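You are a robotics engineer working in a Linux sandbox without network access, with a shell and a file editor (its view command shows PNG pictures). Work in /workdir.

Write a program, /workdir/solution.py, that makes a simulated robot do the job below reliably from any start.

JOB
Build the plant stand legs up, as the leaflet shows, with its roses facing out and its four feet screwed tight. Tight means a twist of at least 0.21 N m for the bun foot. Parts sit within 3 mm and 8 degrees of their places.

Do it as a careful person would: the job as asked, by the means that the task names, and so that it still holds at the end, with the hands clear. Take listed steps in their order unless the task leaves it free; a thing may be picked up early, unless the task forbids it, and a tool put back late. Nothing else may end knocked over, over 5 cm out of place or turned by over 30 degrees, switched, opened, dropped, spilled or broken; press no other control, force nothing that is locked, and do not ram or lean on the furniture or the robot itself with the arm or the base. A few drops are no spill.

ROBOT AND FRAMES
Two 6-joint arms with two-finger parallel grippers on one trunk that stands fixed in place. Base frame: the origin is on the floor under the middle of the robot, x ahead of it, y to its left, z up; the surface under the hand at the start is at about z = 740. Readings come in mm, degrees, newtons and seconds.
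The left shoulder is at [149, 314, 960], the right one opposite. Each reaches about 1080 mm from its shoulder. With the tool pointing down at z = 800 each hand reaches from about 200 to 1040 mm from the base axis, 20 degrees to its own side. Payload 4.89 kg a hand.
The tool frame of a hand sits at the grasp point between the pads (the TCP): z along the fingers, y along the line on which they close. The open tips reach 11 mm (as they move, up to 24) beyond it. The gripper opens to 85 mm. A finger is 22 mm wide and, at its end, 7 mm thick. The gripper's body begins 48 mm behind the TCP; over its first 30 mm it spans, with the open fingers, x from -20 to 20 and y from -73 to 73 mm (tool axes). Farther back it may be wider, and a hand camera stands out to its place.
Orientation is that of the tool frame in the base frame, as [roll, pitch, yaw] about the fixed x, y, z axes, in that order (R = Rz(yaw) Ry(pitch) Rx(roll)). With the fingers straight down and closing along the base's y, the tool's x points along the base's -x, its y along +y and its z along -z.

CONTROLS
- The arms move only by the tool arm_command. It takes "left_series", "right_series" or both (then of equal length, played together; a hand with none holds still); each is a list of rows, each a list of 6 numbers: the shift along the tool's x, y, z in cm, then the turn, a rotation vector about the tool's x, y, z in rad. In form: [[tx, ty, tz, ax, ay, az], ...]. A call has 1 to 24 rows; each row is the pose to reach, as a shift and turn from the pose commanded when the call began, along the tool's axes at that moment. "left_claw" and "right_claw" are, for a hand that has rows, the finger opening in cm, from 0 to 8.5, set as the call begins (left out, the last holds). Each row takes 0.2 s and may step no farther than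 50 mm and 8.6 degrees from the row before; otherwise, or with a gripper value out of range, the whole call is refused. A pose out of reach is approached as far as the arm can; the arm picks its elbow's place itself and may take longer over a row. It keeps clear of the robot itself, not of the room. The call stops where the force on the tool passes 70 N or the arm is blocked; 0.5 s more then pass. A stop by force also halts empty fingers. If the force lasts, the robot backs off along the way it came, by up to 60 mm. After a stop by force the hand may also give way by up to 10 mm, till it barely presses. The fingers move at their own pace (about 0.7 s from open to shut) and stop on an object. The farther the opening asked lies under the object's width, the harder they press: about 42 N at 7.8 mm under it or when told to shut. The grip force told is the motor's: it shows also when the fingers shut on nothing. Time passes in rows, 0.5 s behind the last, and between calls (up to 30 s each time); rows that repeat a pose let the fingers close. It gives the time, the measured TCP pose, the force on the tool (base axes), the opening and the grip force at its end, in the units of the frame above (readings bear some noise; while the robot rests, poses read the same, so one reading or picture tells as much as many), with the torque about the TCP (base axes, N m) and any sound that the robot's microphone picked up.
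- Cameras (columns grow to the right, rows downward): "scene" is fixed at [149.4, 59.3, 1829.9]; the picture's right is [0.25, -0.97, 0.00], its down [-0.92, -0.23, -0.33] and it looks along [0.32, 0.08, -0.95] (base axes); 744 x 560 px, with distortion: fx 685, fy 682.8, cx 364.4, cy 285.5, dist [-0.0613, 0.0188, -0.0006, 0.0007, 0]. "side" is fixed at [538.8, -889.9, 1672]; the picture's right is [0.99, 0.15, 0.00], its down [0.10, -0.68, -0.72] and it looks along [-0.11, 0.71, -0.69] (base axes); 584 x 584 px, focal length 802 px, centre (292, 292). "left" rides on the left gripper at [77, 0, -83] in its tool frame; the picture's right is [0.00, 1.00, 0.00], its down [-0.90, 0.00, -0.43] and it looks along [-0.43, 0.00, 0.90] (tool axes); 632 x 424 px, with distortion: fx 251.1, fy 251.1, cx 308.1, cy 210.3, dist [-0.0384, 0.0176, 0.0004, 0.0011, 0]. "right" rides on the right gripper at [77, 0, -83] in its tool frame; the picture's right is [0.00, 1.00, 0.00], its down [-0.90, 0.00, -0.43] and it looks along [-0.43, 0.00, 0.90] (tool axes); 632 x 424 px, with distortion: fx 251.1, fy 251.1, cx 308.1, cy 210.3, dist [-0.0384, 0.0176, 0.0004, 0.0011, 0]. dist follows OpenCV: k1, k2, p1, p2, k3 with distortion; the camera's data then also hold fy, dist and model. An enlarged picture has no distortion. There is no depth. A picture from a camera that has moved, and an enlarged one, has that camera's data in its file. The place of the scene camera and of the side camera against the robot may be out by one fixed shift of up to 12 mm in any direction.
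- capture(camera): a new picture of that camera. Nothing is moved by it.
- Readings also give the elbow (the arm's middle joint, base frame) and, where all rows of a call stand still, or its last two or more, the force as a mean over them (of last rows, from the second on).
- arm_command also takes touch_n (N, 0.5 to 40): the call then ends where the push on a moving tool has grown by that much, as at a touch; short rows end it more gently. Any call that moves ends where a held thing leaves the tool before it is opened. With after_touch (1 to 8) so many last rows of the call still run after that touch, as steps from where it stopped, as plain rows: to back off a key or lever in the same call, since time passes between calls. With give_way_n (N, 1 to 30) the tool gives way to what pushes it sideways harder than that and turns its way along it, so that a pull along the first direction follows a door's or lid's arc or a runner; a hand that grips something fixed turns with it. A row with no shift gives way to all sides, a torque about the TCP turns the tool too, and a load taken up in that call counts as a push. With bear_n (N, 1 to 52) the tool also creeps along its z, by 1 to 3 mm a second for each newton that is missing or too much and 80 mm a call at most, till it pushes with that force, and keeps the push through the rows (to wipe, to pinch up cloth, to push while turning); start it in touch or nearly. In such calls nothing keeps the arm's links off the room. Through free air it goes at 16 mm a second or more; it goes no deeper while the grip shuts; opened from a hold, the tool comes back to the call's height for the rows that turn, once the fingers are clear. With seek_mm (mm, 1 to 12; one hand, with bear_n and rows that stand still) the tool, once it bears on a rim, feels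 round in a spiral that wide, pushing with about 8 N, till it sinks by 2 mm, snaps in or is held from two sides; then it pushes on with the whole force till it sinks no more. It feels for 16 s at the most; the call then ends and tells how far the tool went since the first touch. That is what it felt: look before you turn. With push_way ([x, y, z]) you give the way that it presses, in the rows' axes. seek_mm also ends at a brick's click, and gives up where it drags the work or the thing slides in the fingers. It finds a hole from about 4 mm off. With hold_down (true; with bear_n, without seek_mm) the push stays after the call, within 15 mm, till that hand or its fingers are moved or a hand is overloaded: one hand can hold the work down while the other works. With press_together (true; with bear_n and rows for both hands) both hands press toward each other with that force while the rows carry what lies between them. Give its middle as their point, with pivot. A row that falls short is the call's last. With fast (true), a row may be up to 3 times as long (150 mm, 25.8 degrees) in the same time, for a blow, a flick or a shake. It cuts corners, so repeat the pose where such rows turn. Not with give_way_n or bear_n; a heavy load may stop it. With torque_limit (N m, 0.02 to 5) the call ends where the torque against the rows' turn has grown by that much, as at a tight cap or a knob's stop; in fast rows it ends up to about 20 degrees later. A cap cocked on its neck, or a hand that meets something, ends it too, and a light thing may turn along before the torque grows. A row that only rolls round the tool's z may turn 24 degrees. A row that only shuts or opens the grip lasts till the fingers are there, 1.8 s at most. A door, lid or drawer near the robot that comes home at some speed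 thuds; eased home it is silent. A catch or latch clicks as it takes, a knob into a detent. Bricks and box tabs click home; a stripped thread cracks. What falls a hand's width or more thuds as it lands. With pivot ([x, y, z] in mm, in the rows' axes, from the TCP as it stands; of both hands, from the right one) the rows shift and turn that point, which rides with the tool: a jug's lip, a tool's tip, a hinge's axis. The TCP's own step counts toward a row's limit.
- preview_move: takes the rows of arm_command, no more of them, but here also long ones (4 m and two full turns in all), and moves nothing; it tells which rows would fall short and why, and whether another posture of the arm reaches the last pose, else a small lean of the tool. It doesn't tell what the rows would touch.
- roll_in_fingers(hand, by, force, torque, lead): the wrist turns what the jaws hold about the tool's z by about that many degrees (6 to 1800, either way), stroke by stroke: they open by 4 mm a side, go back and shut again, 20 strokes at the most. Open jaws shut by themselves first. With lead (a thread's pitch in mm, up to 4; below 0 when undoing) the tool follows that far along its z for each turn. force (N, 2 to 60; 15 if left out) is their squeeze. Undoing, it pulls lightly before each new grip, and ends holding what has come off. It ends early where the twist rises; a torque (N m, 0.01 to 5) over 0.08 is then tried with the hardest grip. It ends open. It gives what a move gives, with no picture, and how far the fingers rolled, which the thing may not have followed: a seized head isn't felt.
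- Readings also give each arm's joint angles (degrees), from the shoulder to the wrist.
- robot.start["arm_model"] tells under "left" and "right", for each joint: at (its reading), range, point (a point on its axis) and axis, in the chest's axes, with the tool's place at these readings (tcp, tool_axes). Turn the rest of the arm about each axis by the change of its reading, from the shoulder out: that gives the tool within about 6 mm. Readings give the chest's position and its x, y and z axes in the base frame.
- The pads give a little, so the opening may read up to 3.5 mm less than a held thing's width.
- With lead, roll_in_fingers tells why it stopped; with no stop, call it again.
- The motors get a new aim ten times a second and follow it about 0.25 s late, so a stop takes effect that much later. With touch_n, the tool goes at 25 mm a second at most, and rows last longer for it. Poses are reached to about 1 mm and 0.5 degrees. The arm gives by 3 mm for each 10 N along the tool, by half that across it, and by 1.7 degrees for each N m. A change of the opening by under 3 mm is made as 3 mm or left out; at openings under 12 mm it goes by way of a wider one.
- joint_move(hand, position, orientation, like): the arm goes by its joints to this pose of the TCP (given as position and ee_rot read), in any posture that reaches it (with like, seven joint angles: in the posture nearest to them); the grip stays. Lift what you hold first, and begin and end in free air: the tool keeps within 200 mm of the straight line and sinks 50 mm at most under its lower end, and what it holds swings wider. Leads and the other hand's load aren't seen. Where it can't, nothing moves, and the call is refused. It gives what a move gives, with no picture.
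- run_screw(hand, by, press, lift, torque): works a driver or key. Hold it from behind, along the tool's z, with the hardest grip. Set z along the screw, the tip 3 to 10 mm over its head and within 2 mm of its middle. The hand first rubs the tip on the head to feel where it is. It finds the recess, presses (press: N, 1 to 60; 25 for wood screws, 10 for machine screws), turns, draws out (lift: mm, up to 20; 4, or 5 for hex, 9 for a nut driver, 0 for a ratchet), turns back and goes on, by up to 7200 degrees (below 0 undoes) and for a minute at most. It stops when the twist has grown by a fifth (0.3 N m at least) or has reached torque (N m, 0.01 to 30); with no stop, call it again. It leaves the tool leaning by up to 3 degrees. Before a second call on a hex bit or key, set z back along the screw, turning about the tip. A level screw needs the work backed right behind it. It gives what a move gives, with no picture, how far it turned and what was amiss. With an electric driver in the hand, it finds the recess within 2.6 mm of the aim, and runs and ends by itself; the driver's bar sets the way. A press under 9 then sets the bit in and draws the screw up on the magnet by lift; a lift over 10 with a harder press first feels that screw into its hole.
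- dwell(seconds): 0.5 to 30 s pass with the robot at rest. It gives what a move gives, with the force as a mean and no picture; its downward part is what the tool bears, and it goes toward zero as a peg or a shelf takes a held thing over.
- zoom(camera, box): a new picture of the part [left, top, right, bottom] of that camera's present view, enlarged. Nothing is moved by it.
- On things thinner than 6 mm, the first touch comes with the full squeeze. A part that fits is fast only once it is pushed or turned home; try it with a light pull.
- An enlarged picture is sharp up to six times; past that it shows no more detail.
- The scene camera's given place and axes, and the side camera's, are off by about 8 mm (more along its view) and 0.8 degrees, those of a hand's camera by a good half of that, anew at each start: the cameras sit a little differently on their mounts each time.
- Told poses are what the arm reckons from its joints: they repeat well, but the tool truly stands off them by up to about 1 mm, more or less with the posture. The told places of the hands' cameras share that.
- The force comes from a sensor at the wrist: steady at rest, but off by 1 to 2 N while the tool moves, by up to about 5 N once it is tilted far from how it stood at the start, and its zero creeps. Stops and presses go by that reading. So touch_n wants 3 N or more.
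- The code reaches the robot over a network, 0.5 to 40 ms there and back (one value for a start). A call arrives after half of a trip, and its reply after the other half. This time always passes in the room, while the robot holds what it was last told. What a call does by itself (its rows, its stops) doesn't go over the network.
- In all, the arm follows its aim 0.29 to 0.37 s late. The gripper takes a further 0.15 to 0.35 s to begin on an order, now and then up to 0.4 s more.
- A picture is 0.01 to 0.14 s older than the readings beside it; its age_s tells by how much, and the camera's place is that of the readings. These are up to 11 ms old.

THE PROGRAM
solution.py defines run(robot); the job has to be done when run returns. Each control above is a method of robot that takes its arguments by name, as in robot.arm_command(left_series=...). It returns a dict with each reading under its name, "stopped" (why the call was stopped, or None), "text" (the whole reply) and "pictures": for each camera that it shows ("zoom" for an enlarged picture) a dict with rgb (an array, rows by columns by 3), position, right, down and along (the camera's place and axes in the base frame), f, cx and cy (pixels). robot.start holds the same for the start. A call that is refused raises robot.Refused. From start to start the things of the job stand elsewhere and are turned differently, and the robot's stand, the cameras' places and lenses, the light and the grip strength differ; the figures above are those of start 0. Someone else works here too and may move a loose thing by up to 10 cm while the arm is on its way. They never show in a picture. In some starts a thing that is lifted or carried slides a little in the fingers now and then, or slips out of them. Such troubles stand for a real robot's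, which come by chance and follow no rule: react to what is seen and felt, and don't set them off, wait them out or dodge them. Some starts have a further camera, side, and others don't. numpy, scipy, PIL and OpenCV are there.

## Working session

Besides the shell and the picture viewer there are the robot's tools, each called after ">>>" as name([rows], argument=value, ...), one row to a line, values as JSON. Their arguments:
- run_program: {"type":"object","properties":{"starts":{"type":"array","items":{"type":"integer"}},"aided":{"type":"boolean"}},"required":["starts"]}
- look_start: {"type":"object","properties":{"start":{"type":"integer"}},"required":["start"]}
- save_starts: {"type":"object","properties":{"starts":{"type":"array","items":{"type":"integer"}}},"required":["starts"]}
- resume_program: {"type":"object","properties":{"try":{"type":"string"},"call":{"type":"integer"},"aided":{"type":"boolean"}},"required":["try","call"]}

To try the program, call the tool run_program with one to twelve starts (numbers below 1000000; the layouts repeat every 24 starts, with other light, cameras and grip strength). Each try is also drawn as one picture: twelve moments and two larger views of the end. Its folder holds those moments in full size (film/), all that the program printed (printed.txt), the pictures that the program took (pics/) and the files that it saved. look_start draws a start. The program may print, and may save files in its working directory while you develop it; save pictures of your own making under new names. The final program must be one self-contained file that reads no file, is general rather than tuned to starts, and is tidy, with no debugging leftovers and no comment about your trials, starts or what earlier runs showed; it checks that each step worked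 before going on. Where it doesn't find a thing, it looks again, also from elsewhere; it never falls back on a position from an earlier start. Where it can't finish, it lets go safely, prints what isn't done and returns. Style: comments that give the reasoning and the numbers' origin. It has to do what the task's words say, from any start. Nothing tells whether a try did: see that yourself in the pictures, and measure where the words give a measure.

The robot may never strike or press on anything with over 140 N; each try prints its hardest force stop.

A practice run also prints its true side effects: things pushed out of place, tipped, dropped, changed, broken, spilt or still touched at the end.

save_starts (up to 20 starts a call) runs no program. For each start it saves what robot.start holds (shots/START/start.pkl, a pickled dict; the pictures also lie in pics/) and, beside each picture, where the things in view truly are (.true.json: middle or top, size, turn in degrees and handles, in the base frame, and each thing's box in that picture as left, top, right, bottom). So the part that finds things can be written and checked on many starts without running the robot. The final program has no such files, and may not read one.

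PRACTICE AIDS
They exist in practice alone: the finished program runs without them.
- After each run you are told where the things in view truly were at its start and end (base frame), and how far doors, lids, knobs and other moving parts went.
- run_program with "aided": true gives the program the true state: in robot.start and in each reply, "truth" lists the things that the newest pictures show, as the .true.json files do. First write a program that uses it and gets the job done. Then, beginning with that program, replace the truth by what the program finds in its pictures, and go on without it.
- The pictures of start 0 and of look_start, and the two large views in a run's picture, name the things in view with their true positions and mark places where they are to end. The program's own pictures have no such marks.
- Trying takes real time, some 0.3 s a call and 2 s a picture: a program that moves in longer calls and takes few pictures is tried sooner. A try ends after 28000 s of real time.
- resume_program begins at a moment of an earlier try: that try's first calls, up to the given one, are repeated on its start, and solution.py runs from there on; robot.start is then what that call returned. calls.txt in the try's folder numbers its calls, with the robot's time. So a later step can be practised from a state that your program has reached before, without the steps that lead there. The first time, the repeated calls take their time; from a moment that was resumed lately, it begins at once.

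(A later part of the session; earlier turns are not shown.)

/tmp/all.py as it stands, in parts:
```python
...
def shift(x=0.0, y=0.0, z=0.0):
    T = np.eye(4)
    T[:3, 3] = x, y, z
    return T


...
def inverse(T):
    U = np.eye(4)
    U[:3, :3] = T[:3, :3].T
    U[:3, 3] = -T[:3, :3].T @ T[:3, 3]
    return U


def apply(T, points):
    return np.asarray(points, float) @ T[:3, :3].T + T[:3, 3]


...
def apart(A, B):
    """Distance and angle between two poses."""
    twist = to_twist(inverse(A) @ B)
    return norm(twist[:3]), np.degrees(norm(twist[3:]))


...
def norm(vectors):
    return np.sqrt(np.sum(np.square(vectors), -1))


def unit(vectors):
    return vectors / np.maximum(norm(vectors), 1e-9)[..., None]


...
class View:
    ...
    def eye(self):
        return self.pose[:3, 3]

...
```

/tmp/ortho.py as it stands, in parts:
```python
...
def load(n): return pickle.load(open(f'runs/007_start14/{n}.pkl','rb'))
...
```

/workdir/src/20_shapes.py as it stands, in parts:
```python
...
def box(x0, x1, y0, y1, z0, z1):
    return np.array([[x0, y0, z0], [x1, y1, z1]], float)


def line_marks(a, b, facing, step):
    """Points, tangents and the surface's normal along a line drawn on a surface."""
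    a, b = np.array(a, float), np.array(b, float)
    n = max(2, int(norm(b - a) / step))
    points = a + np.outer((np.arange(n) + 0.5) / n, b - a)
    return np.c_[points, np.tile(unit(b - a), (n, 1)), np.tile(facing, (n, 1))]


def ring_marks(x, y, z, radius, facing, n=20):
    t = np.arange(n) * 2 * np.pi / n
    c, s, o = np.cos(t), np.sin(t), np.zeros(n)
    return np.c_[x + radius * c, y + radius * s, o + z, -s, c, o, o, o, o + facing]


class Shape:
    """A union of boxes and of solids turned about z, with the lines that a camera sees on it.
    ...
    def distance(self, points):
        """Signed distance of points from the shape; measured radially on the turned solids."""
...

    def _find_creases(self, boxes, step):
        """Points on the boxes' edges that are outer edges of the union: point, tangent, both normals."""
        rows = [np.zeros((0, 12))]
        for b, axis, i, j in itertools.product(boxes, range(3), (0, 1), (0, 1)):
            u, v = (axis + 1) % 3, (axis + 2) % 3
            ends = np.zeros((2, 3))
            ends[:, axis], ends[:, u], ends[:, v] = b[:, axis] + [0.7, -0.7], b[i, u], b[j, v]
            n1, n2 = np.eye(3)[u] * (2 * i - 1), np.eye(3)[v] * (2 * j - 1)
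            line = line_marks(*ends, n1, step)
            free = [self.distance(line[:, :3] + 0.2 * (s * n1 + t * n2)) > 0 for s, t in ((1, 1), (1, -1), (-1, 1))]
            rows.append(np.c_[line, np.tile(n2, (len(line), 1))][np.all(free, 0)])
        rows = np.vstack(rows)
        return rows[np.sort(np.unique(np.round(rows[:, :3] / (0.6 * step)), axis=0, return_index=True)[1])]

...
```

View /workdir/pics/m.png

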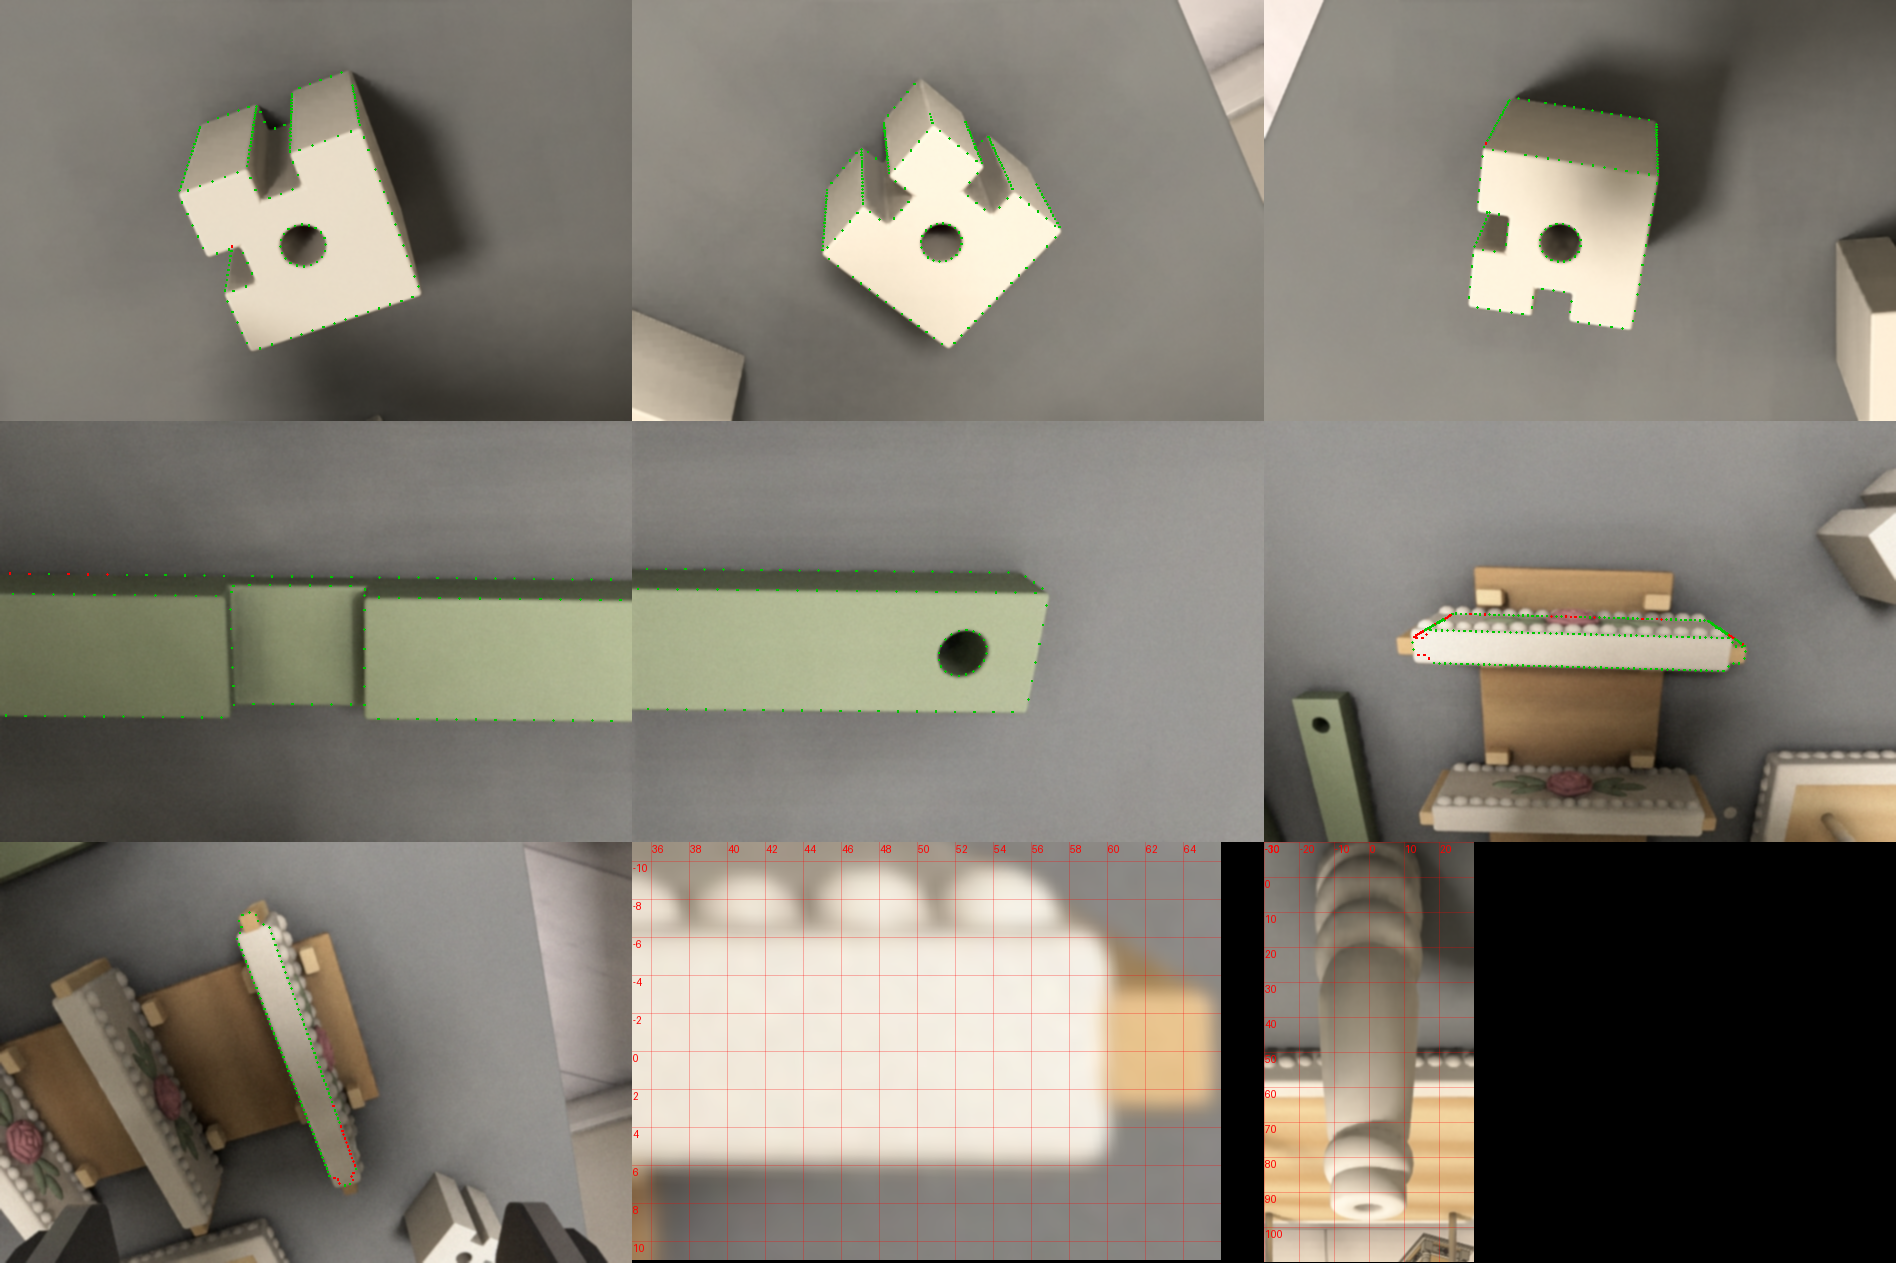

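```bash
cd /workdir/src; python3 - <<'EOF'
s=open('20_shapes.py').read()
s=s.replace('''    def _find_creases(self''','''    def skin(self, step):
        """Points spread over the surface."""
        points = []
        for low, high in self.boxes:
            ticks = [np.linspace(a, b, int(np.ceil((b - a) / step)) + 1) for a, b in zip(low, high)]
            points.append(np.stack(np.meshgrid(*ticks), -1).reshape(-1, 3))
        for xy, profile in self.turned:
            for z in np.linspace(profile[0, 0], profile[-1, 0], int(np.ptp(profile[:, 0]) / step) + 2):
                r = np.interp(z, *profile.T)
                points.append(ring_marks(*xy, z, r, 1, int(2 * np.pi * r / step) + 3)[:, :3])
        points = np.vstack(points)
        return points[self.distance(points) > -0.5]

    def _find_creases(self''')
open('20_shapes.py','w').write(s)
EOF
cat > 25_parts.py <<'EOF'

# ---------------------------------------------------------------- the kit
# Sizes were measured in calibrated hand-camera pictures. Each frame has its origin in the middle of
# the underside, as the part stands in the finished piece.

ROD_PITCH = 72.0        # the rods stand this far from the top's middle, along both of its sides
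BOARD, ROD_TIP = 16.0, 175.0
BLOCK_HEIGHT, APRON_HEIGHT, LEG_HEIGHT, RAIL_HEIGHT, FOOT_HEIGHT = 40.0, 39.0, 95.0, 12.0, 27.0
CORNERS = [(-1, -1), (1, -1), (1, 1), (-1, 1)]
UP = (0, 0, 1)

STAND = Shape(
    boxes=[box(-100, 100, -100, 100, 0, BOARD)],
    turned=[(ROD_PITCH * x, ROD_PITCH * y, [(BOARD, 3), (ROD_TIP - 1, 3), (ROD_TIP, 2)]) for x, y in CORNERS],
    marks=[line_marks((90 * a[0], 90 * a[1], BOARD), (90 * b[0], 90 * b[1], BOARD), UP, 4)
           for a, b in zip(CORNERS, CORNERS[1:] + CORNERS[:1])]
    + [ring_marks(ROD_PITCH * x, ROD_PITCH * y, ROD_TIP, 2, 1, 10) for x, y in CORNERS],
    step=7, bevel=1.5)

# The slots, 7.2 wide and 6 deep, open toward +x and +y.
BLOCK = Shape(
    boxes=[box(-16, 10, -16, 10, 0, 40), box(10, 16, -16, -3.6, 0, 40),
           box(-16, -3.6, 10, 16, 0, 40), box(3.6, 16, 3.6, 16, 0, 40)],
    marks=[ring_marks(0, 0, BLOCK_HEIGHT, 3.8, 1), ring_marks(0, 0, 0, 3.8, -1)], step=2)

# The rose and two rows of beads stand out on the side toward -y.
APRON = Shape(
    boxes=[box(-55, 55, -6, 6, 0, APRON_HEIGHT), box(-60, 60, -3.1, 3.1, 0, APRON_HEIGHT)],
    hidden=[box(-53, 53, -8.5, -5, 1.5, 7), box(-53, 53, -8.5, -5, 32, 37.5), box(-30, 30, -10, -5, 11, 28)],
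    step=2.5, bevel=0.8)

LEG = Shape(
    turned=[(0, 0, [(0, 14), (2, 15), (20, 15), (30, 14), (70, 12), (76, 12.5), (84, 10.5), (92, 11), (95, 9)])],
    marks=[ring_marks(0, 0, LEG_HEIGHT, 4, 1), ring_marks(0, 0, 0, 4, -1)])

# The notch, half as deep as the rail, is on top.
RAIL = Shape(
    boxes=[box(-114, -10.3, -10, 10, 0, 12), box(10.3, 114, -10, 10, 0, 12), box(-10.3, 10.3, -10, 10, 0, 5.8)],
    marks=[ring_marks(side * ROD_PITCH * 2 ** 0.5, 0, z, 3.8, facing)
           for side in (1, -1) for z, facing in ((RAIL_HEIGHT, 1), (0, -1))], step=4)

# The ring on top is the rim of the brown felt pad.
FOOT = Shape(
    turned=[(0, 0, [(0, 10), (4, 13), (9, 15.3), (14, 16), (19, 15), (24, 12), (27, 8)])],
    marks=[ring_marks(0, 0, FOOT_HEIGHT, 7.5, 1, 30)])

# The two holders that the kit comes on: a board with pegs for legs, a rack with stops for aprons.
PEG_BOARD = Shape(boxes=[box(-60, 60, -60, 60, 0, 9)], step=5)
RACK = Shape(boxes=[box(-125, 125, -35, 35, 0, 6)], step=5)

# An A3 sheet; its frame has x along the lower edge and y up the sheet. It leans 30 degrees back.
LEAFLET = Shape(boxes=[box(-210, 210, 0, 297, -3, 0)], step=8)
LEAFLET_SLOPE = 60.0

EOF
cat > 40_arm.py <<'EOF'

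# ---------------------------------------------------------------- the arms and their room

HANDS = ("left", "right")
CAMERA_SEAT = np.array([77.0, 0.0, -83.0])
CAMERA_TILT = 25.5


def tip_reach(opening):
    """How far the fingertips lie beyond the TCP: each finger swings on a 57 mm link."""
    return np.sqrt(57.0 ** 2 - (opening / 2 - 5) ** 2) - 32.3


def hand_shape(opening):
    """The gripper in its tool frame, as measured with the other hand's camera."""
    h, tip = opening / 2, tip_reach(opening)
    elbow = 64.5 + 0.13 * opening
    finger = [box(-11, 11, h, h + 7.5, tip - 38, tip), box(-9, 9, h, h + 14, tip - 45, tip - 6.5),
              box(-15, 15, h + 2, h + 34, tip - 62, tip - 44), box(-19.5, 19.5, 5, h + 12, -90, tip - 52),
              box(-15, 15, h + 15, (h + 34 + elbow) / 2, -80, tip - 58), box(-15, 15, 40, elbow, -98, tip - 76)]
    mirrored = [np.sort(b * [1, -1, 1], 0) for b in finger]
    palm, plug = box(-20, 20, -42, 42, -105, -48), box(-57, -33, -18, 18, -126, -84)
    camera = [box(36, 53, -6, 6, -130, -112), box(53, 70, -6, 6, -122, -104), box(64, 102, -13, 13, -120, -84)]
    return Shape(hidden=finger + mirrored + [palm, plug] + camera, turned=[(0, 0, [(-165, 38), (-101, 38)])])


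class Arm:
    """A six-joint arm whose right one mirrors the left; lengths come from the robot's own arm model."""

    def __init__(self, hand, start):
        model = start["arm_model"][hand]
        self.mirror = np.array([1.0, 1.0 if hand == "left" else -1.0, 1.0])
        points = np.array(model["point"]) * self.mirror
        self.base = points[0] + np.array(start["chest position"]) * self.mirror
        sideways = np.array(model["axis"][1]) * self.mirror
        sideways *= -np.sign(sideways @ (points[1] - points[0]))
        self.offsets = (points - points[0]) @ sideways
        flat = points - np.outer(self.offsets, sideways)
        self.upper, self.fore = norm(flat[3] - flat[1]), norm(flat[4] - flat[3])
        self.wrist = np.hypot(*(points[6] - points[5])[:2] @ [[1, 0], [0, 1]]) if False else 100.0
        self.tool = 100.0 + norm(np.array(model["tcp"]) * self.mirror - points[6])
        # Stay off the joints' ends, the stretched elbow and the wrist's two singular angles.
        self.limits = np.delete(np.array(model["range"]), 2, 0) + [6, -6]
        self.limits[2, 0], self.limits[4] = 16, (25, 155)

    def solve(self, T):
        """Joint angles (elbow up) for a tool pose, or None."""
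        x, z, tcp = T[:3, 0] * self.mirror, T[:3, 2] * self.mirror, T[:3, 3] * self.mirror
        centre = tcp - self.tool * z - self.base
        radius = np.hypot(*centre[:2])
        if radius < 1.4 * abs(self.offsets[5]):
            return None
        swing = np.arctan2(centre[1], centre[0]) - np.arcsin(self.offsets[5] / radius)
        ahead, side = np.array([np.cos(swing), np.sin(swing), 0]), np.array([-np.sin(swing), np.cos(swing), 0])
        pitch = np.arctan2(-z @ ahead, -z[2])
        link = np.cos(pitch) * ahead - [0, 0, np.sin(pitch)]
        end = centre - self.wrist * link
        r, h = end @ ahead, end[2]
        cos = (r * r + h * h - self.upper ** 2 - self.fore ** 2) / (2 * self.upper * self.fore)
        if abs(cos) > 1:
            return None
        bend = np.arccos(cos)
        lift = np.arctan2(r, h) - np.arctan2(self.fore * np.sin(bend), self.upper + self.fore * cos)
        roll = np.arctan2(np.cross(link, x) @ z, -link @ x)
        q = np.degrees([-swing, lift, bend, lift + bend - pitch, np.arccos(np.clip(-z @ side, -1, 1)), roll])
        return q if np.all((q >= self.limits[:, 0]) & (q <= self.limits[:, 1])) else None

    def place(self, Q):
        """Tool poses for rows of joint angles, and balls (x, y, z, radius) that cover the links."""
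        swing, lift, bend, dip, fold, roll = np.radians(np.atleast_2d(Q)).T[:, :, None]
        up = np.array([0, 0, 1.0])
        ahead = np.cos(swing) * [1, 0, 0] - np.sin(swing) * [0, 1, 0]
        side = np.cross(up, ahead)
        elbow = self.base + self.upper * (np.sin(lift) * ahead + np.cos(lift) * up)
        end = elbow + self.fore * (np.sin(lift + bend) * ahead + np.cos(lift + bend) * up)
        pitch = lift + bend - dip
        link = np.cos(pitch) * ahead - np.sin(pitch) * up
        z = -np.sin(fold) * (np.sin(pitch) * ahead + np.cos(pitch) * up) - np.cos(fold) * side
        x = -np.cos(roll) * link + np.sin(roll) * np.cross(z, link)
        knee = end + self.offsets[5] * side
        centre = knee + self.wrist * link
        tcp = centre + self.tool * z
        outer, inner = self.offsets[1] * side, self.offsets[3] * side
        base = self.base + 0 * side
        # Tubes and joint housings with their radii, from the shoulder out; the last two are the hand.
        links = [(base - 130 * up, base + 15 * up, 66, 3), (base, base + 1.15 * outer, 66, 3),
                 (base + outer, elbow + outer, 56, 12), (elbow + 1.15 * outer, elbow + inner, 64, 4),
                 (elbow + inner, end + inner, 46, 12), (end + inner + 25 * side, knee, 46, 7),
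                 (knee - 25 * link, centre, 46, 6), (centre - 25 * z, centre + 80 * z, 44, 6),
                 (tcp - 130 * z, tcp - 20 * z, 62, 3), (tcp - 100 * z + 83 * x, tcp - 115 * z + 55 * x, 25, 2)]
        balls = []
        for a, b, radius, n in links:
            middles = (a[:, None] + np.linspace(0, 1, n)[:, None] * (b - a)[:, None]) * self.mirror
            balls.append(np.concatenate([middles, np.full(middles.shape[:2] + (1,), radius)], 2))
        T = np.tile(np.eye(4), (len(x), 1, 1))
        T[:, :3, 0], T[:, :3, 2], T[:, :3, 3] = x * self.mirror, z * self.mirror, tcp * self.mirror
        T[:, :3, 1] = np.cross(T[:, :3, 2], T[:, :3, 0])
        return T, np.concatenate(balls, 1)


# Slices of the balls that Arm.place gives.
INNER_LINKS, MOVING_LINKS, HAND_BALLS = slice(0, 32), slice(6, 53), slice(53, 58)
HAND_SKINS = {}


def hand_skin(opening):
    opening = 2 * int(np.ceil(opening / 2))
    if opening not in HAND_SKINS:
        HAND_SKINS[opening] = hand_shape(opening).skin(7)
    return HAND_SKINS[opening]


def ball_gap(a, b):
    """Least gap between two sets of balls, for each row of the first."""
    return (norm(a[:, :, None, :3] - b[..., None, :, :3]) - a[:, :, None, 3] - b[..., None, :, 3]).min((1, 2))


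class Room:
    """What one arm has to keep clear of: solids (shape, pose, margin) and the other arm's balls."""

    def __init__(self, arm, solids, other_arm):
        self.arm, self.other_arm = arm, other_arm
        self.solids = [(shape, inverse(T), margin) for shape, T, margin in solids]

    def gaps(self, Q, skin, enough=25.0):
        """The gap left beyond the margins at each row of joint angles, up to `enough`."""
        T, balls = self.arm.place(Q)
        links = balls[:, MOVING_LINKS]
        gap = np.minimum(ball_gap(balls[:, 6:], self.other_arm) - 30, ball_gap(balls[:, HAND_BALLS], balls[:, INNER_LINKS]))
        gap = np.minimum(gap, enough)
        middle = skin.mean(0)
        spread = norm(skin - middle).max()
        middles = T[:, :3, :3] @ middle + T[:, :3, 3]
        for shape, U, margin in self.solids:
            # The arm model is good to 6 mm, so the links keep that much more.
            for points, radii, rows in self._near(shape, U, margin + enough, T, skin, middles, spread, links):
                np.minimum.at(gap, rows, shape.distance(points) - radii - margin)
        return gap

    @staticmethod
    def _near(shape, U, reach, T, skin, middles, spread, links):
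        """The points of hand and links that come near a solid, in its frame, with radii and rows."""
        def outside(points):
            return np.maximum(shape.bounds[0] - points, points - shape.bounds[1]).max(-1)

        points = apply(U, links[..., :3])
        near = outside(points) < links[..., 3] + reach + 6
        if near.any():
            yield points[near], links[..., 3][near] + 6, np.nonzero(near)[0]
        rows = np.flatnonzero(outside(apply(U, middles)) < spread + reach)
        if len(rows):
            local = U @ T[rows]
            points = skin @ local[:, :3, :3].transpose(0, 2, 1) + local[:, None, :3, 3]
            near = outside(points) < reach
            yield points[near], 0.0, rows[np.nonzero(near)[0]]

    def gap_along(self, poses, skin, enough=8.0):
        """Least gap at these tool poses; far below zero where the arm cannot take one of them."""
        Q = [self.arm.solve(T) for T in poses]
        if any(q is None for q in Q):
            return -1000.0
        return self.gaps(np.array(Q), skin, enough).min()

    def is_free(self, a, b, skin, margin):
        """Whether the straight way between two sets of joint angles keeps the margin."""
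        n = int(np.abs(b - a) @ [12, 12, 9, 5, 4, 2] / 12) + 2
        Q = np.linspace(a, b, n)
        return all(self.gaps(Q[k::4], skin, margin + 1).min(initial=margin) >= margin for k in (2, 0, 1, 3) if k < n)

    def route(self, start, goal, skin):
        """Joint angles to pass through from start to goal, or None."""
        ends = np.array([start, goal])
        margin = min(12.0, self.gaps(ends, skin).min() - 0.5)
        if self.is_free(start, goal, skin, margin):
            return [start, goal]
        # Next simplest is up, across and down; near full stretch the arm has to draw in as it rises.
        tools = self.arm.place(ends)[0]
        inward = unit((self.arm.base * self.arm.mirror - tools[:, :3, 3]) * [1, 1, 0])
        for rise, draw in itertools.product((0, 40, 80, 130, 190), (0, 70, 160)):
            top = tools[:, 2, 3].max() + rise
            raised = [self.arm.solve(shift(*draw * d + [0, 0, top - T[2, 3]]) @ T) for T, d in zip(tools, inward)]
            if all(q is not None for q in raised):
                way = [start, *raised, goal]
                if all(self.is_free(a, b, skin, margin) for a, b in zip(way, way[1:])):
                    return self._shorten(way, skin, margin)
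        way = self._grow_trees(start, goal, skin, margin)
        return way and self._shorten(way, skin, margin)

    def _shorten(self, way, skin, margin):
        short, at = [way[0]], 0
        while at < len(way) - 1:
            at = next(k for k in range(len(way) - 1, at, -1) if k == at + 1 or self.is_free(way[at], way[k], skin, margin))
            short.append(way[at])
        return short

    def _grow_trees(self, start, goal, skin, margin):
        """Random trees from both ends, over postures in which the fingers still point downward."""
        random = np.random.default_rng(0)
        trees = [[[start]], [[goal]]]
        low, high = np.minimum(start, goal), np.maximum(start, goal)
        slack = np.array([30, 35, 40, 50, 30, 60])
        low, high = np.maximum(low - slack, self.arm.limits[:, 0]), np.minimum(high + slack, self.arm.limits[:, 1])
        for k in range(1200):
            aim = random.uniform(low, high)
            if abs(aim[1] + aim[2] - aim[3]) > 60:
                continue
            reached = []
            for tree, stride in ((trees[k % 2], 25), (trees[1 - k % 2], 400)):
                branch = min(tree, key=lambda b: norm(b[-1] - aim))
                aim = branch[-1] + (aim - branch[-1]) * min(1, stride / norm(aim - branch[-1]))
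                if not self.is_free(branch[-1], aim, skin, margin):
                    break
                tree.append(branch + [aim])
                reached.append(tree[-1])
            if len(reached) == 2:
                first, second = reached[::-1] if k % 2 else reached
                return first + second[-2::-1]
        return None

EOF
sed -i 's/        self.wrist = np.hypot.*/        self.wrist = abs((points[6] - points[5]) @ (np.array(model["axis"][5]) * self.mirror))/; s/        self.tool = 100.0 + norm.*/        self.tool = abs((np.array(model["tcp"]) - model["point"][5]) @ np.array(model["axis"][6]))/' 40_arm.py
cd /workdir; cat > /tmp/k.py <<'EOF'
exec(open('/workdir/dev/lib.py').read())
def rp(r,h):
    T=shift(*r[h+'_position']); T[:3,:3]=Rotation.from_euler('xyz',r[h+'_ee_rot'],degrees=True).as_matrix(); return T
st=pickle.load(open('shots/14/start.pkl','rb'))
A={h:Arm(h,st) for h in HANDS}
for a in A.values(): print(a.base,a.offsets,a.upper,a.fore,a.wrist,a.tool)
for n in ['g_y','g_x85','s1','s2','s3','leg0','rail0','ap1']:
    r=pickle.load(open(f'runs/007_start14/{n}.pkl','rb'))[1]
    for h in HANDS:
        q=np.delete(r[h+'_joint angles'],2); T=rp(r,h); s=A[h].solve(T)
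        print(n,h,q,None if s is None else (s-q).round(1),np.round(apart(A[h].place(q)[0][0],T),2))
print(A['left'].place(q)[1].shape,len(hand_skin(45)))
EOF
python3 /tmp/k.py
```

```text
[ 60.2 420.1 960.2] [   0.   -137.97 -137.97   -6.97   -7.03 -133.96 -134.02] 425.00262053713635 391.98842578684986 100.05874999999999 242.10263
[ 60.2 419.9 960.2] [   0.   -137.98 -137.98   -6.99   -6.95 -133.98 -133.93] 425.01886064008 392.0331853906957 99.98169999999998 242.06704000000002
g_y left [ -1.9  -6.1 109.4 103.3  90.   -1.9] [ 0.   0.   0.1 -0.   0.   0. ] [0.82 0.1 ]
g_y right [ 13.2   6.9 112.3 144.9  28.6 -61.2] [ 0.  -0.   0.   0.1 -0.   0. ] [0.63 0.09]
g_x85 left [ -1.9  -6.3 109.7 103.6  89.9 -91.6] [-0.  -0.1  0.1 -0.  -0.  -0. ] [0.4  0.01]
g_x85 right [ 13.2   6.9 112.3 144.9  28.6 -61.2] [ 0.  -0.   0.   0.1 -0.   0. ] [0.55 0.09]
s1 left [ -3.9  29.5  69.1  98.5  89.9 -94.2] [-0.  -0.   0.1  0.1  0.   0.1] [0.49 0.1 ]
s1 right [ 27.5  13.2  96.5 109.6  90.   27.5] [ 0.  -0.   0.   0.1  0.   0. ] [0.44 0.1 ]
s2 left [-3.8 29.4 69.1 98.4 90.1 66.2] [ 0.  -0.   0.1  0.1  0.   0. ] [0.48 0.06]
s2 right [ 27.5  13.2  96.5 109.6  90.   27.5] [ 0.  -0.   0.   0.1  0.   0. ] [0.44 0.1 ]
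s3 left [ -5.3  12.1 112.4 144.6  88.2  -5. ] [ 0.1 -0.   0.1  0.2  0.1  0.1] [0.96 0.08]
s3 right [ 27.5  13.2  96.5 109.6  90.   27.5] [ 0.  -0.   0.   0.1  0.   0. ] [0.44 0.1 ]
leg0 left [ -9.3  18.2 144.6 202.8  84.   -7.5] [-0.   0.   0.   0.1  0.   0.1] [0.31 0.09]
leg0 right [ 27.5  13.2  96.5 109.6  90.   27.5] [ 0.  -0.   0.   0.1  0.   0. ] [0.44 0.1 ]
rail0 left [-25.8  -0.9 112.3 111.4  90.2 -25.8] [-0. -0.  0. -0.  0. -0.] [0.33 0.02]
rail0 right [ 24.3  48.4  56.4 104.7  90.2 -65.8] [ 0.  -0.1  0.1  0.1 -0.   0. ] [0.76 0.03]
ap1 left [-25.8  -0.9 112.2 111.4  90.2 -25.8] [-0.  -0.   0.1 -0.   0.  -0. ] [1.08 0.11]
ap1 right [ 36.   45.3  65.2 110.5  89.9 -33.9] [-0.  -0.1  0.1  0.1  0.  -0. ] [0.44 0.09]
(1, 58, 4) 2015
```

```bash
cd /workdir && ls -la . src dev runs && cat src/00_head.py src/10_geom.py src/20_shapes.py src/25_parts.py
```

```text
.:
total 40
drwxr-xr-x  8 agent agent 4096 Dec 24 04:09 .
drwxr-xr-x 22 root  root  4096 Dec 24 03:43 ..
drwxr-xr-x  2 agent agent 4096 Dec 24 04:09 dev
drwxr-xr-x  2 agent agent 4096 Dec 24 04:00 pics
drwxr-xr-x  8 agent agent 4096 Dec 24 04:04 runs
drwxr-xr-x 26 agent agent 4096 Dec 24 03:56 shots
-rw-r--r--  1 agent agent 4179 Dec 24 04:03 solution.py
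drwxr-xr-x  2 agent agent 4096 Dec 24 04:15 src
drwxr-xr-x  3 agent agent 4096 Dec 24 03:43 start0

dev:
total 20
drwxr-xr-x 2 agent agent 4096 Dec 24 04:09 .
drwxr-xr-x 8 agent agent 4096 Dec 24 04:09 ..
-rw-r--r-- 1 agent agent 2623 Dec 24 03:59 basic.py
-rw-r--r-- 1 agent agent 3961 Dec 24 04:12 lib.py
-rw-r--r-- 1 agent agent  537 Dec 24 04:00 mont.py

runs:
total 32
drwxr-xr-x 8 agent agent 4096 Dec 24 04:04 .
drwxr-xr-x 8 agent agent 4096 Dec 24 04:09 ..
drwxr-xr-x 3 agent agent 4096 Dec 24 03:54 002_start1
drwxr-xr-x 4 agent agent 4096 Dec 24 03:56 004_start1
drwxr-xr-x 4 agent agent 4096 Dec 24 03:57 005_start7
drwxr-xr-x 4 agent agent 4096 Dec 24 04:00 006_start14
drwxr-xr-x 4 agent agent 4096 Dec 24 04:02 007_start14
drwxr-xr-x 4 agent agent 4096 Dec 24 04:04 008_start14

src:
total 56
drwxr-xr-x 2 agent agent  4096 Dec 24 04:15 .
drwxr-xr-x 8 agent agent  4096 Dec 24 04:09 ..
-rw-r--r-- 1 agent agent   450 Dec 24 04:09 00_head.py
-rw-r--r-- 1 agent agent  1673 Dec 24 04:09 10_geom.py
-rw-r--r-- 1 agent agent  6134 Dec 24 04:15 20_shapes.py
-rw-r--r-- 1 agent agent  2739 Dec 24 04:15 25_parts.py
-rw-r--r-- 1 agent agent 12475 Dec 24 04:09 30_vision.py
-rw-r--r-- 1 agent agent 11584 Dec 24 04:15 40_arm.py
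"""Builds the plant stand legs up, in the leaflet's order.

The scene camera finds the bench and the loose parts; a hand camera then fits each part's edges
just before it is gripped, again in the fingers, and together with the stand just before it goes on.
Lengths are in mm, angles in degrees, forces in N. Poses are 4 x 4 matrices in the base frame.
"""
import itertools

import cv2
import numpy as np
from scipy.spatial.transform import Rotation


# ---------------------------------------------------------------- poses

def shift(x=0.0, y=0.0, z=0.0):
    T = np.eye(4)
    T[:3, 3] = x, y, z
    return T


def turn(axis, degrees):
    i, j = {"x": (1, 2), "y": (2, 0), "z": (0, 1)}[axis]
    c, s = np.cos(np.radians(degrees)), np.sin(np.radians(degrees))
    T = np.eye(4)
    T[i, i], T[i, j], T[j, i], T[j, j] = c, -s, s, c
    return T


def inverse(T):
    U = np.eye(4)
    U[:3, :3] = T[:3, :3].T
    U[:3, 3] = -T[:3, :3].T @ T[:3, 3]
    return U


def apply(T, points):
    return np.asarray(points, float) @ T[:3, :3].T + T[:3, 3]


def from_twist(twist):
    """Pose from a shift and a rotation vector in radians."""
    T = shift(*twist[:3])
    T[:3, :3] = Rotation.from_rotvec(twist[3:]).as_matrix()
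    return T


def to_twist(T):
    return np.r_[T[:3, 3], Rotation.from_matrix(T[:3, :3]).as_rotvec()]


def apart(A, B):
    """Distance and angle between two poses."""
    twist = to_twist(inverse(A) @ B)
    return norm(twist[:3]), np.degrees(norm(twist[3:]))


def blend(A, B, share):
    return A @ from_twist(share * to_twist(inverse(A) @ B))


def heading(vector):
    return np.degrees(np.arctan2(vector[1], vector[0]))


def wrap(degrees, period=360.0):
    return (degrees + period / 2) % period - period / 2


def norm(vectors):
    return np.sqrt(np.sum(np.square(vectors), -1))


def unit(vectors):
    return vectors / np.maximum(norm(vectors), 1e-9)[..., None]


def hand_pose(point, side, lean=0.0):
    """Fingers down at a point, the camera on the heading `side`, the hand leaning toward the camera."""
    return shift(*point) @ turn("z", side) @ turn("y", lean) @ turn("x", 180)


# ---------------------------------------------------------------- shapes

def box(x0, x1, y0, y1, z0, z1):
    return np.array([[x0, y0, z0], [x1, y1, z1]], float)


def line_marks(a, b, facing, step):
    """Points, tangents and the surface's normal along a line drawn on a surface."""
    a, b = np.array(a, float), np.array(b, float)
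    n = max(2, int(norm(b - a) / step))
    points = a + np.outer((np.arange(n) + 0.5) / n, b - a)
    return np.c_[points, np.tile(unit(b - a), (n, 1)), np.tile(facing, (n, 1))]


def ring_marks(x, y, z, radius, facing, n=20):
    t = np.arange(n) * 2 * np.pi / n
    c, s, o = np.cos(t), np.sin(t), np.zeros(n)
    return np.c_[x + radius * c, y + radius * s, o + z, -s, c, o, o, o, o + facing]


class Shape:
    """A union of boxes and of solids turned about z, with the lines that a camera sees on it.

    A turned solid is (x, y, profile), the profile a list of (z, radius) from the bottom up.
    `hidden` boxes block the view and the way, but their edges are too vague to be fitted.
    """

    def __init__(self, boxes=(), turned=(), marks=(), hidden=(), step=3.0, bevel=0.5):
        self.boxes = np.array(list(boxes) + list(hidden)).reshape(-1, 2, 3)
        self.turned = [(np.array([x, y]), np.array(profile, float)) for x, y, profile in turned]
        self.marks = np.vstack(list(marks) + [np.zeros((0, 9))])
        self.bevel = bevel
        bounds = [corner for b in self.boxes for corner in b]
        for xy, profile in self.turned:
            r = profile[:, 1].max()
            bounds += [np.r_[xy - r, profile[0, 0]], np.r_[xy + r, profile[-1, 0]]]
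        self.bounds = np.array([np.min(bounds, 0), np.max(bounds, 0)])
        self.middle = self.bounds.mean(0)
        self.radius = norm(self.bounds[1] - self.middle)
        self.creases = self._find_creases(boxes, step)
        self.flanks = self._find_flanks(step)

    def distance(self, points):
        """Signed distance of points from the shape; measured radially on the turned solids."""
        out = np.full(points.shape[:-1], 1e6)
        for low, high in self.boxes:
            d = np.maximum(low - points, points - high)
            out = np.minimum(out, norm(np.maximum(d, 0)) + np.minimum(d.max(-1), 0))
        for xy, profile in self.turned:
            z = points[..., 2]
            dr = norm(points[..., :2] - xy) - np.interp(z, *profile.T)
            dz = np.maximum(profile[0, 0] - z, z - profile[-1, 0])
            out = np.minimum(out, np.hypot(np.maximum(dr, 0), np.maximum(dz, 0)) + np.minimum(np.maximum(dr, dz), 0))
        return out

    def skin(self, step):
        """Points spread over the surface."""
        points = []
        for low, high in self.boxes:
            ticks = [np.linspace(a, b, int(np.ceil((b - a) / step)) + 1) for a, b in zip(low, high)]
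            points.append(np.stack(np.meshgrid(*ticks), -1).reshape(-1, 3))
        for xy, profile in self.turned:
            for z in np.linspace(profile[0, 0], profile[-1, 0], int(np.ptp(profile[:, 0]) / step) + 2):
                r = np.interp(z, *profile.T)
                points.append(ring_marks(*xy, z, r, 1, int(2 * np.pi * r / step) + 3)[:, :3])
        points = np.vstack(points)
        return points[self.distance(points) > -0.5]

    def _find_creases(self, boxes, step):
        """Points on the boxes' edges that are outer edges of the union: point, tangent, both normals."""
        rows = [np.zeros((0, 12))]
        for b, axis, i, j in itertools.product(boxes, range(3), (0, 1), (0, 1)):
            u, v = (axis + 1) % 3, (axis + 2) % 3
            ends = np.zeros((2, 3))
            ends[:, axis], ends[:, u], ends[:, v] = b[:, axis] + [0.7, -0.7], b[i, u], b[j, v]
            n1, n2 = np.eye(3)[u] * (2 * i - 1), np.eye(3)[v] * (2 * j - 1)
            line = line_marks(*ends, n1, step)
            free = [self.distance(line[:, :3] + 0.2 * (s * n1 + t * n2)) > 0 for s, t in ((1, 1), (1, -1), (-1, 1))]
            rows.append(np.c_[line, np.tile(n2, (len(line), 1))][np.all(free, 0)])
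        rows = np.vstack(rows)
        return rows[np.sort(np.unique(np.round(rows[:, :3] / (0.6 * step)), axis=0, return_index=True)[1])]

    def _find_flanks(self, step):
        """Points along the turned profiles: axis x and y, z, radius, and the normal's r and z parts."""
        rows = [np.zeros((0, 6))]
        for xy, profile in self.turned:
            for a, b in zip(profile[:-1], profile[1:]):
                n = max(1, int(2 * norm(b - a) / step))
                dz, dr = unit(b - a)
                points = a + np.outer((np.arange(n) + 0.5) / n, b - a)
                rows.append(np.c_[np.tile(xy, (n, 1)), points, np.tile([dz, -dr], (n, 1))])
        return np.vstack(rows)

    def lines(self, eye):
        """Points and tangents of the creases, outlines and marks that face an eye (in the shape's frame)."""
        marks = self.marks[np.sum(unit(eye - self.marks[:, :3]) * self.marks[:, 6:], 1) > 0.15]
        p, tangent, n1, n2 = np.split(self.creases, 4, 1)
        ray = unit(eye - p)
        f1, f2 = np.sum(ray * n1, 1, keepdims=True), np.sum(ray * n2, 1, keepdims=True)
        # A rounded edge shows at its middle when both faces are seen, else where the ray grazes it.
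        out = np.where(f1 * f2 > 0, unit(n1 + n2), unit(np.abs(f2) * n1 + np.abs(f1) * n2))
        seen = np.maximum(f1, f2)[:, 0] > 0.12
        found = [marks[:, :6], np.c_[p + self.bevel * (out - n1 - n2), tangent][seen]]
        # On a turned solid the outline runs where the normal is square to the ray.
        xy, z, r, nr, nz = self.flanks[:, :2], *self.flanks[:, 2:].T
        offset = eye[:2] - xy
        cos = (nr * r - nz * (eye[2] - z)) / np.maximum(nr * norm(offset), 1e-9)
        for sign in (1, -1):
            t = np.arctan2(offset[:, 1], offset[:, 0]) + sign * np.arccos(np.clip(cos, -1, 1))
            radial = np.c_[np.cos(t), np.sin(t)]
            p = np.c_[xy + r[:, None] * radial, z]
            found.append(np.c_[p, unit(np.cross(np.c_[nr[:, None] * radial, nz], eye - p))][np.abs(cos) < 1])
        found = np.vstack(found)
        return found[:, :3], found[:, 3:]


# ---------------------------------------------------------------- the kit
# Sizes were measured in calibrated hand-camera pictures. Each frame has its origin in the middle of
# the underside, as the part stands in the finished piece.

ROD_PITCH = 72.0        # the rods stand this far from the top's middle, along both of its sides
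BOARD, ROD_TIP = 16.0, 175.0
BLOCK_HEIGHT, APRON_HEIGHT, LEG_HEIGHT, RAIL_HEIGHT, FOOT_HEIGHT = 40.0, 39.0, 95.0, 12.0, 27.0
CORNERS = [(-1, -1), (1, -1), (1, 1), (-1, 1)]
UP = (0, 0, 1)

STAND = Shape(
    boxes=[box(-100, 100, -100, 100, 0, BOARD)],
    turned=[(ROD_PITCH * x, ROD_PITCH * y, [(BOARD, 3), (ROD_TIP - 1, 3), (ROD_TIP, 2)]) for x, y in CORNERS],
    marks=[line_marks((90 * a[0], 90 * a[1], BOARD), (90 * b[0], 90 * b[1], BOARD), UP, 4)
           for a, b in zip(CORNERS, CORNERS[1:] + CORNERS[:1])]
    + [ring_marks(ROD_PITCH * x, ROD_PITCH * y, ROD_TIP, 2, 1, 10) for x, y in CORNERS],
    step=7, bevel=1.5)

# The slots, 7.2 wide and 6 deep, open toward +x and +y.
BLOCK = Shape(
    boxes=[box(-16, 10, -16, 10, 0, 40), box(10, 16, -16, -3.6, 0, 40),
           box(-16, -3.6, 10, 16, 0, 40), box(3.6, 16, 3.6, 16, 0, 40)],
    marks=[ring_marks(0, 0, BLOCK_HEIGHT, 3.8, 1), ring_marks(0, 0, 0, 3.8, -1)], step=2)

# The rose and two rows of beads stand out on the side toward -y.
APRON = Shape(
    boxes=[box(-55, 55, -6, 6, 0, APRON_HEIGHT), box(-60, 60, -3.1, 3.1, 0, APRON_HEIGHT)],
    hidden=[box(-53, 53, -8.5, -5, 1.5, 7), box(-53, 53, -8.5, -5, 32, 37.5), box(-30, 30, -10, -5, 11, 28)],
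    step=2.5, bevel=0.8)

LEG = Shape(
    turned=[(0, 0, [(0, 14), (2, 15), (20, 15), (30, 14), (70, 12), (76, 12.5), (84, 10.5), (92, 11), (95, 9)])],
    marks=[ring_marks(0, 0, LEG_HEIGHT, 4, 1), ring_marks(0, 0, 0, 4, -1)])

# The notch, half as deep as the rail, is on top.
RAIL = Shape(
    boxes=[box(-114, -10.3, -10, 10, 0, 12), box(10.3, 114, -10, 10, 0, 12), box(-10.3, 10.3, -10, 10, 0, 5.8)],
    marks=[ring_marks(side * ROD_PITCH * 2 ** 0.5, 0, z, 3.8, facing)
           for side in (1, -1) for z, facing in ((RAIL_HEIGHT, 1), (0, -1))], step=4)

# The ring on top is the rim of the brown felt pad.
FOOT = Shape(
    turned=[(0, 0, [(0, 10), (4, 13), (9, 15.3), (14, 16), (19, 15), (24, 12), (27, 8)])],
    marks=[ring_marks(0, 0, FOOT_HEIGHT, 7.5, 1, 30)])

# The two holders that the kit comes on: a board with pegs for legs, a rack with stops for aprons.
PEG_BOARD = Shape(boxes=[box(-60, 60, -60, 60, 0, 9)], step=5)
RACK = Shape(boxes=[box(-125, 125, -35, 35, 0, 6)], step=5)

# An A3 sheet; its frame has x along the lower edge and y up the sheet. It leans 30 degrees back.
LEAFLET = Shape(boxes=[box(-210, 210, 0, 297, -3, 0)], step=8)
LEAFLET_SLOPE = 60.0
```

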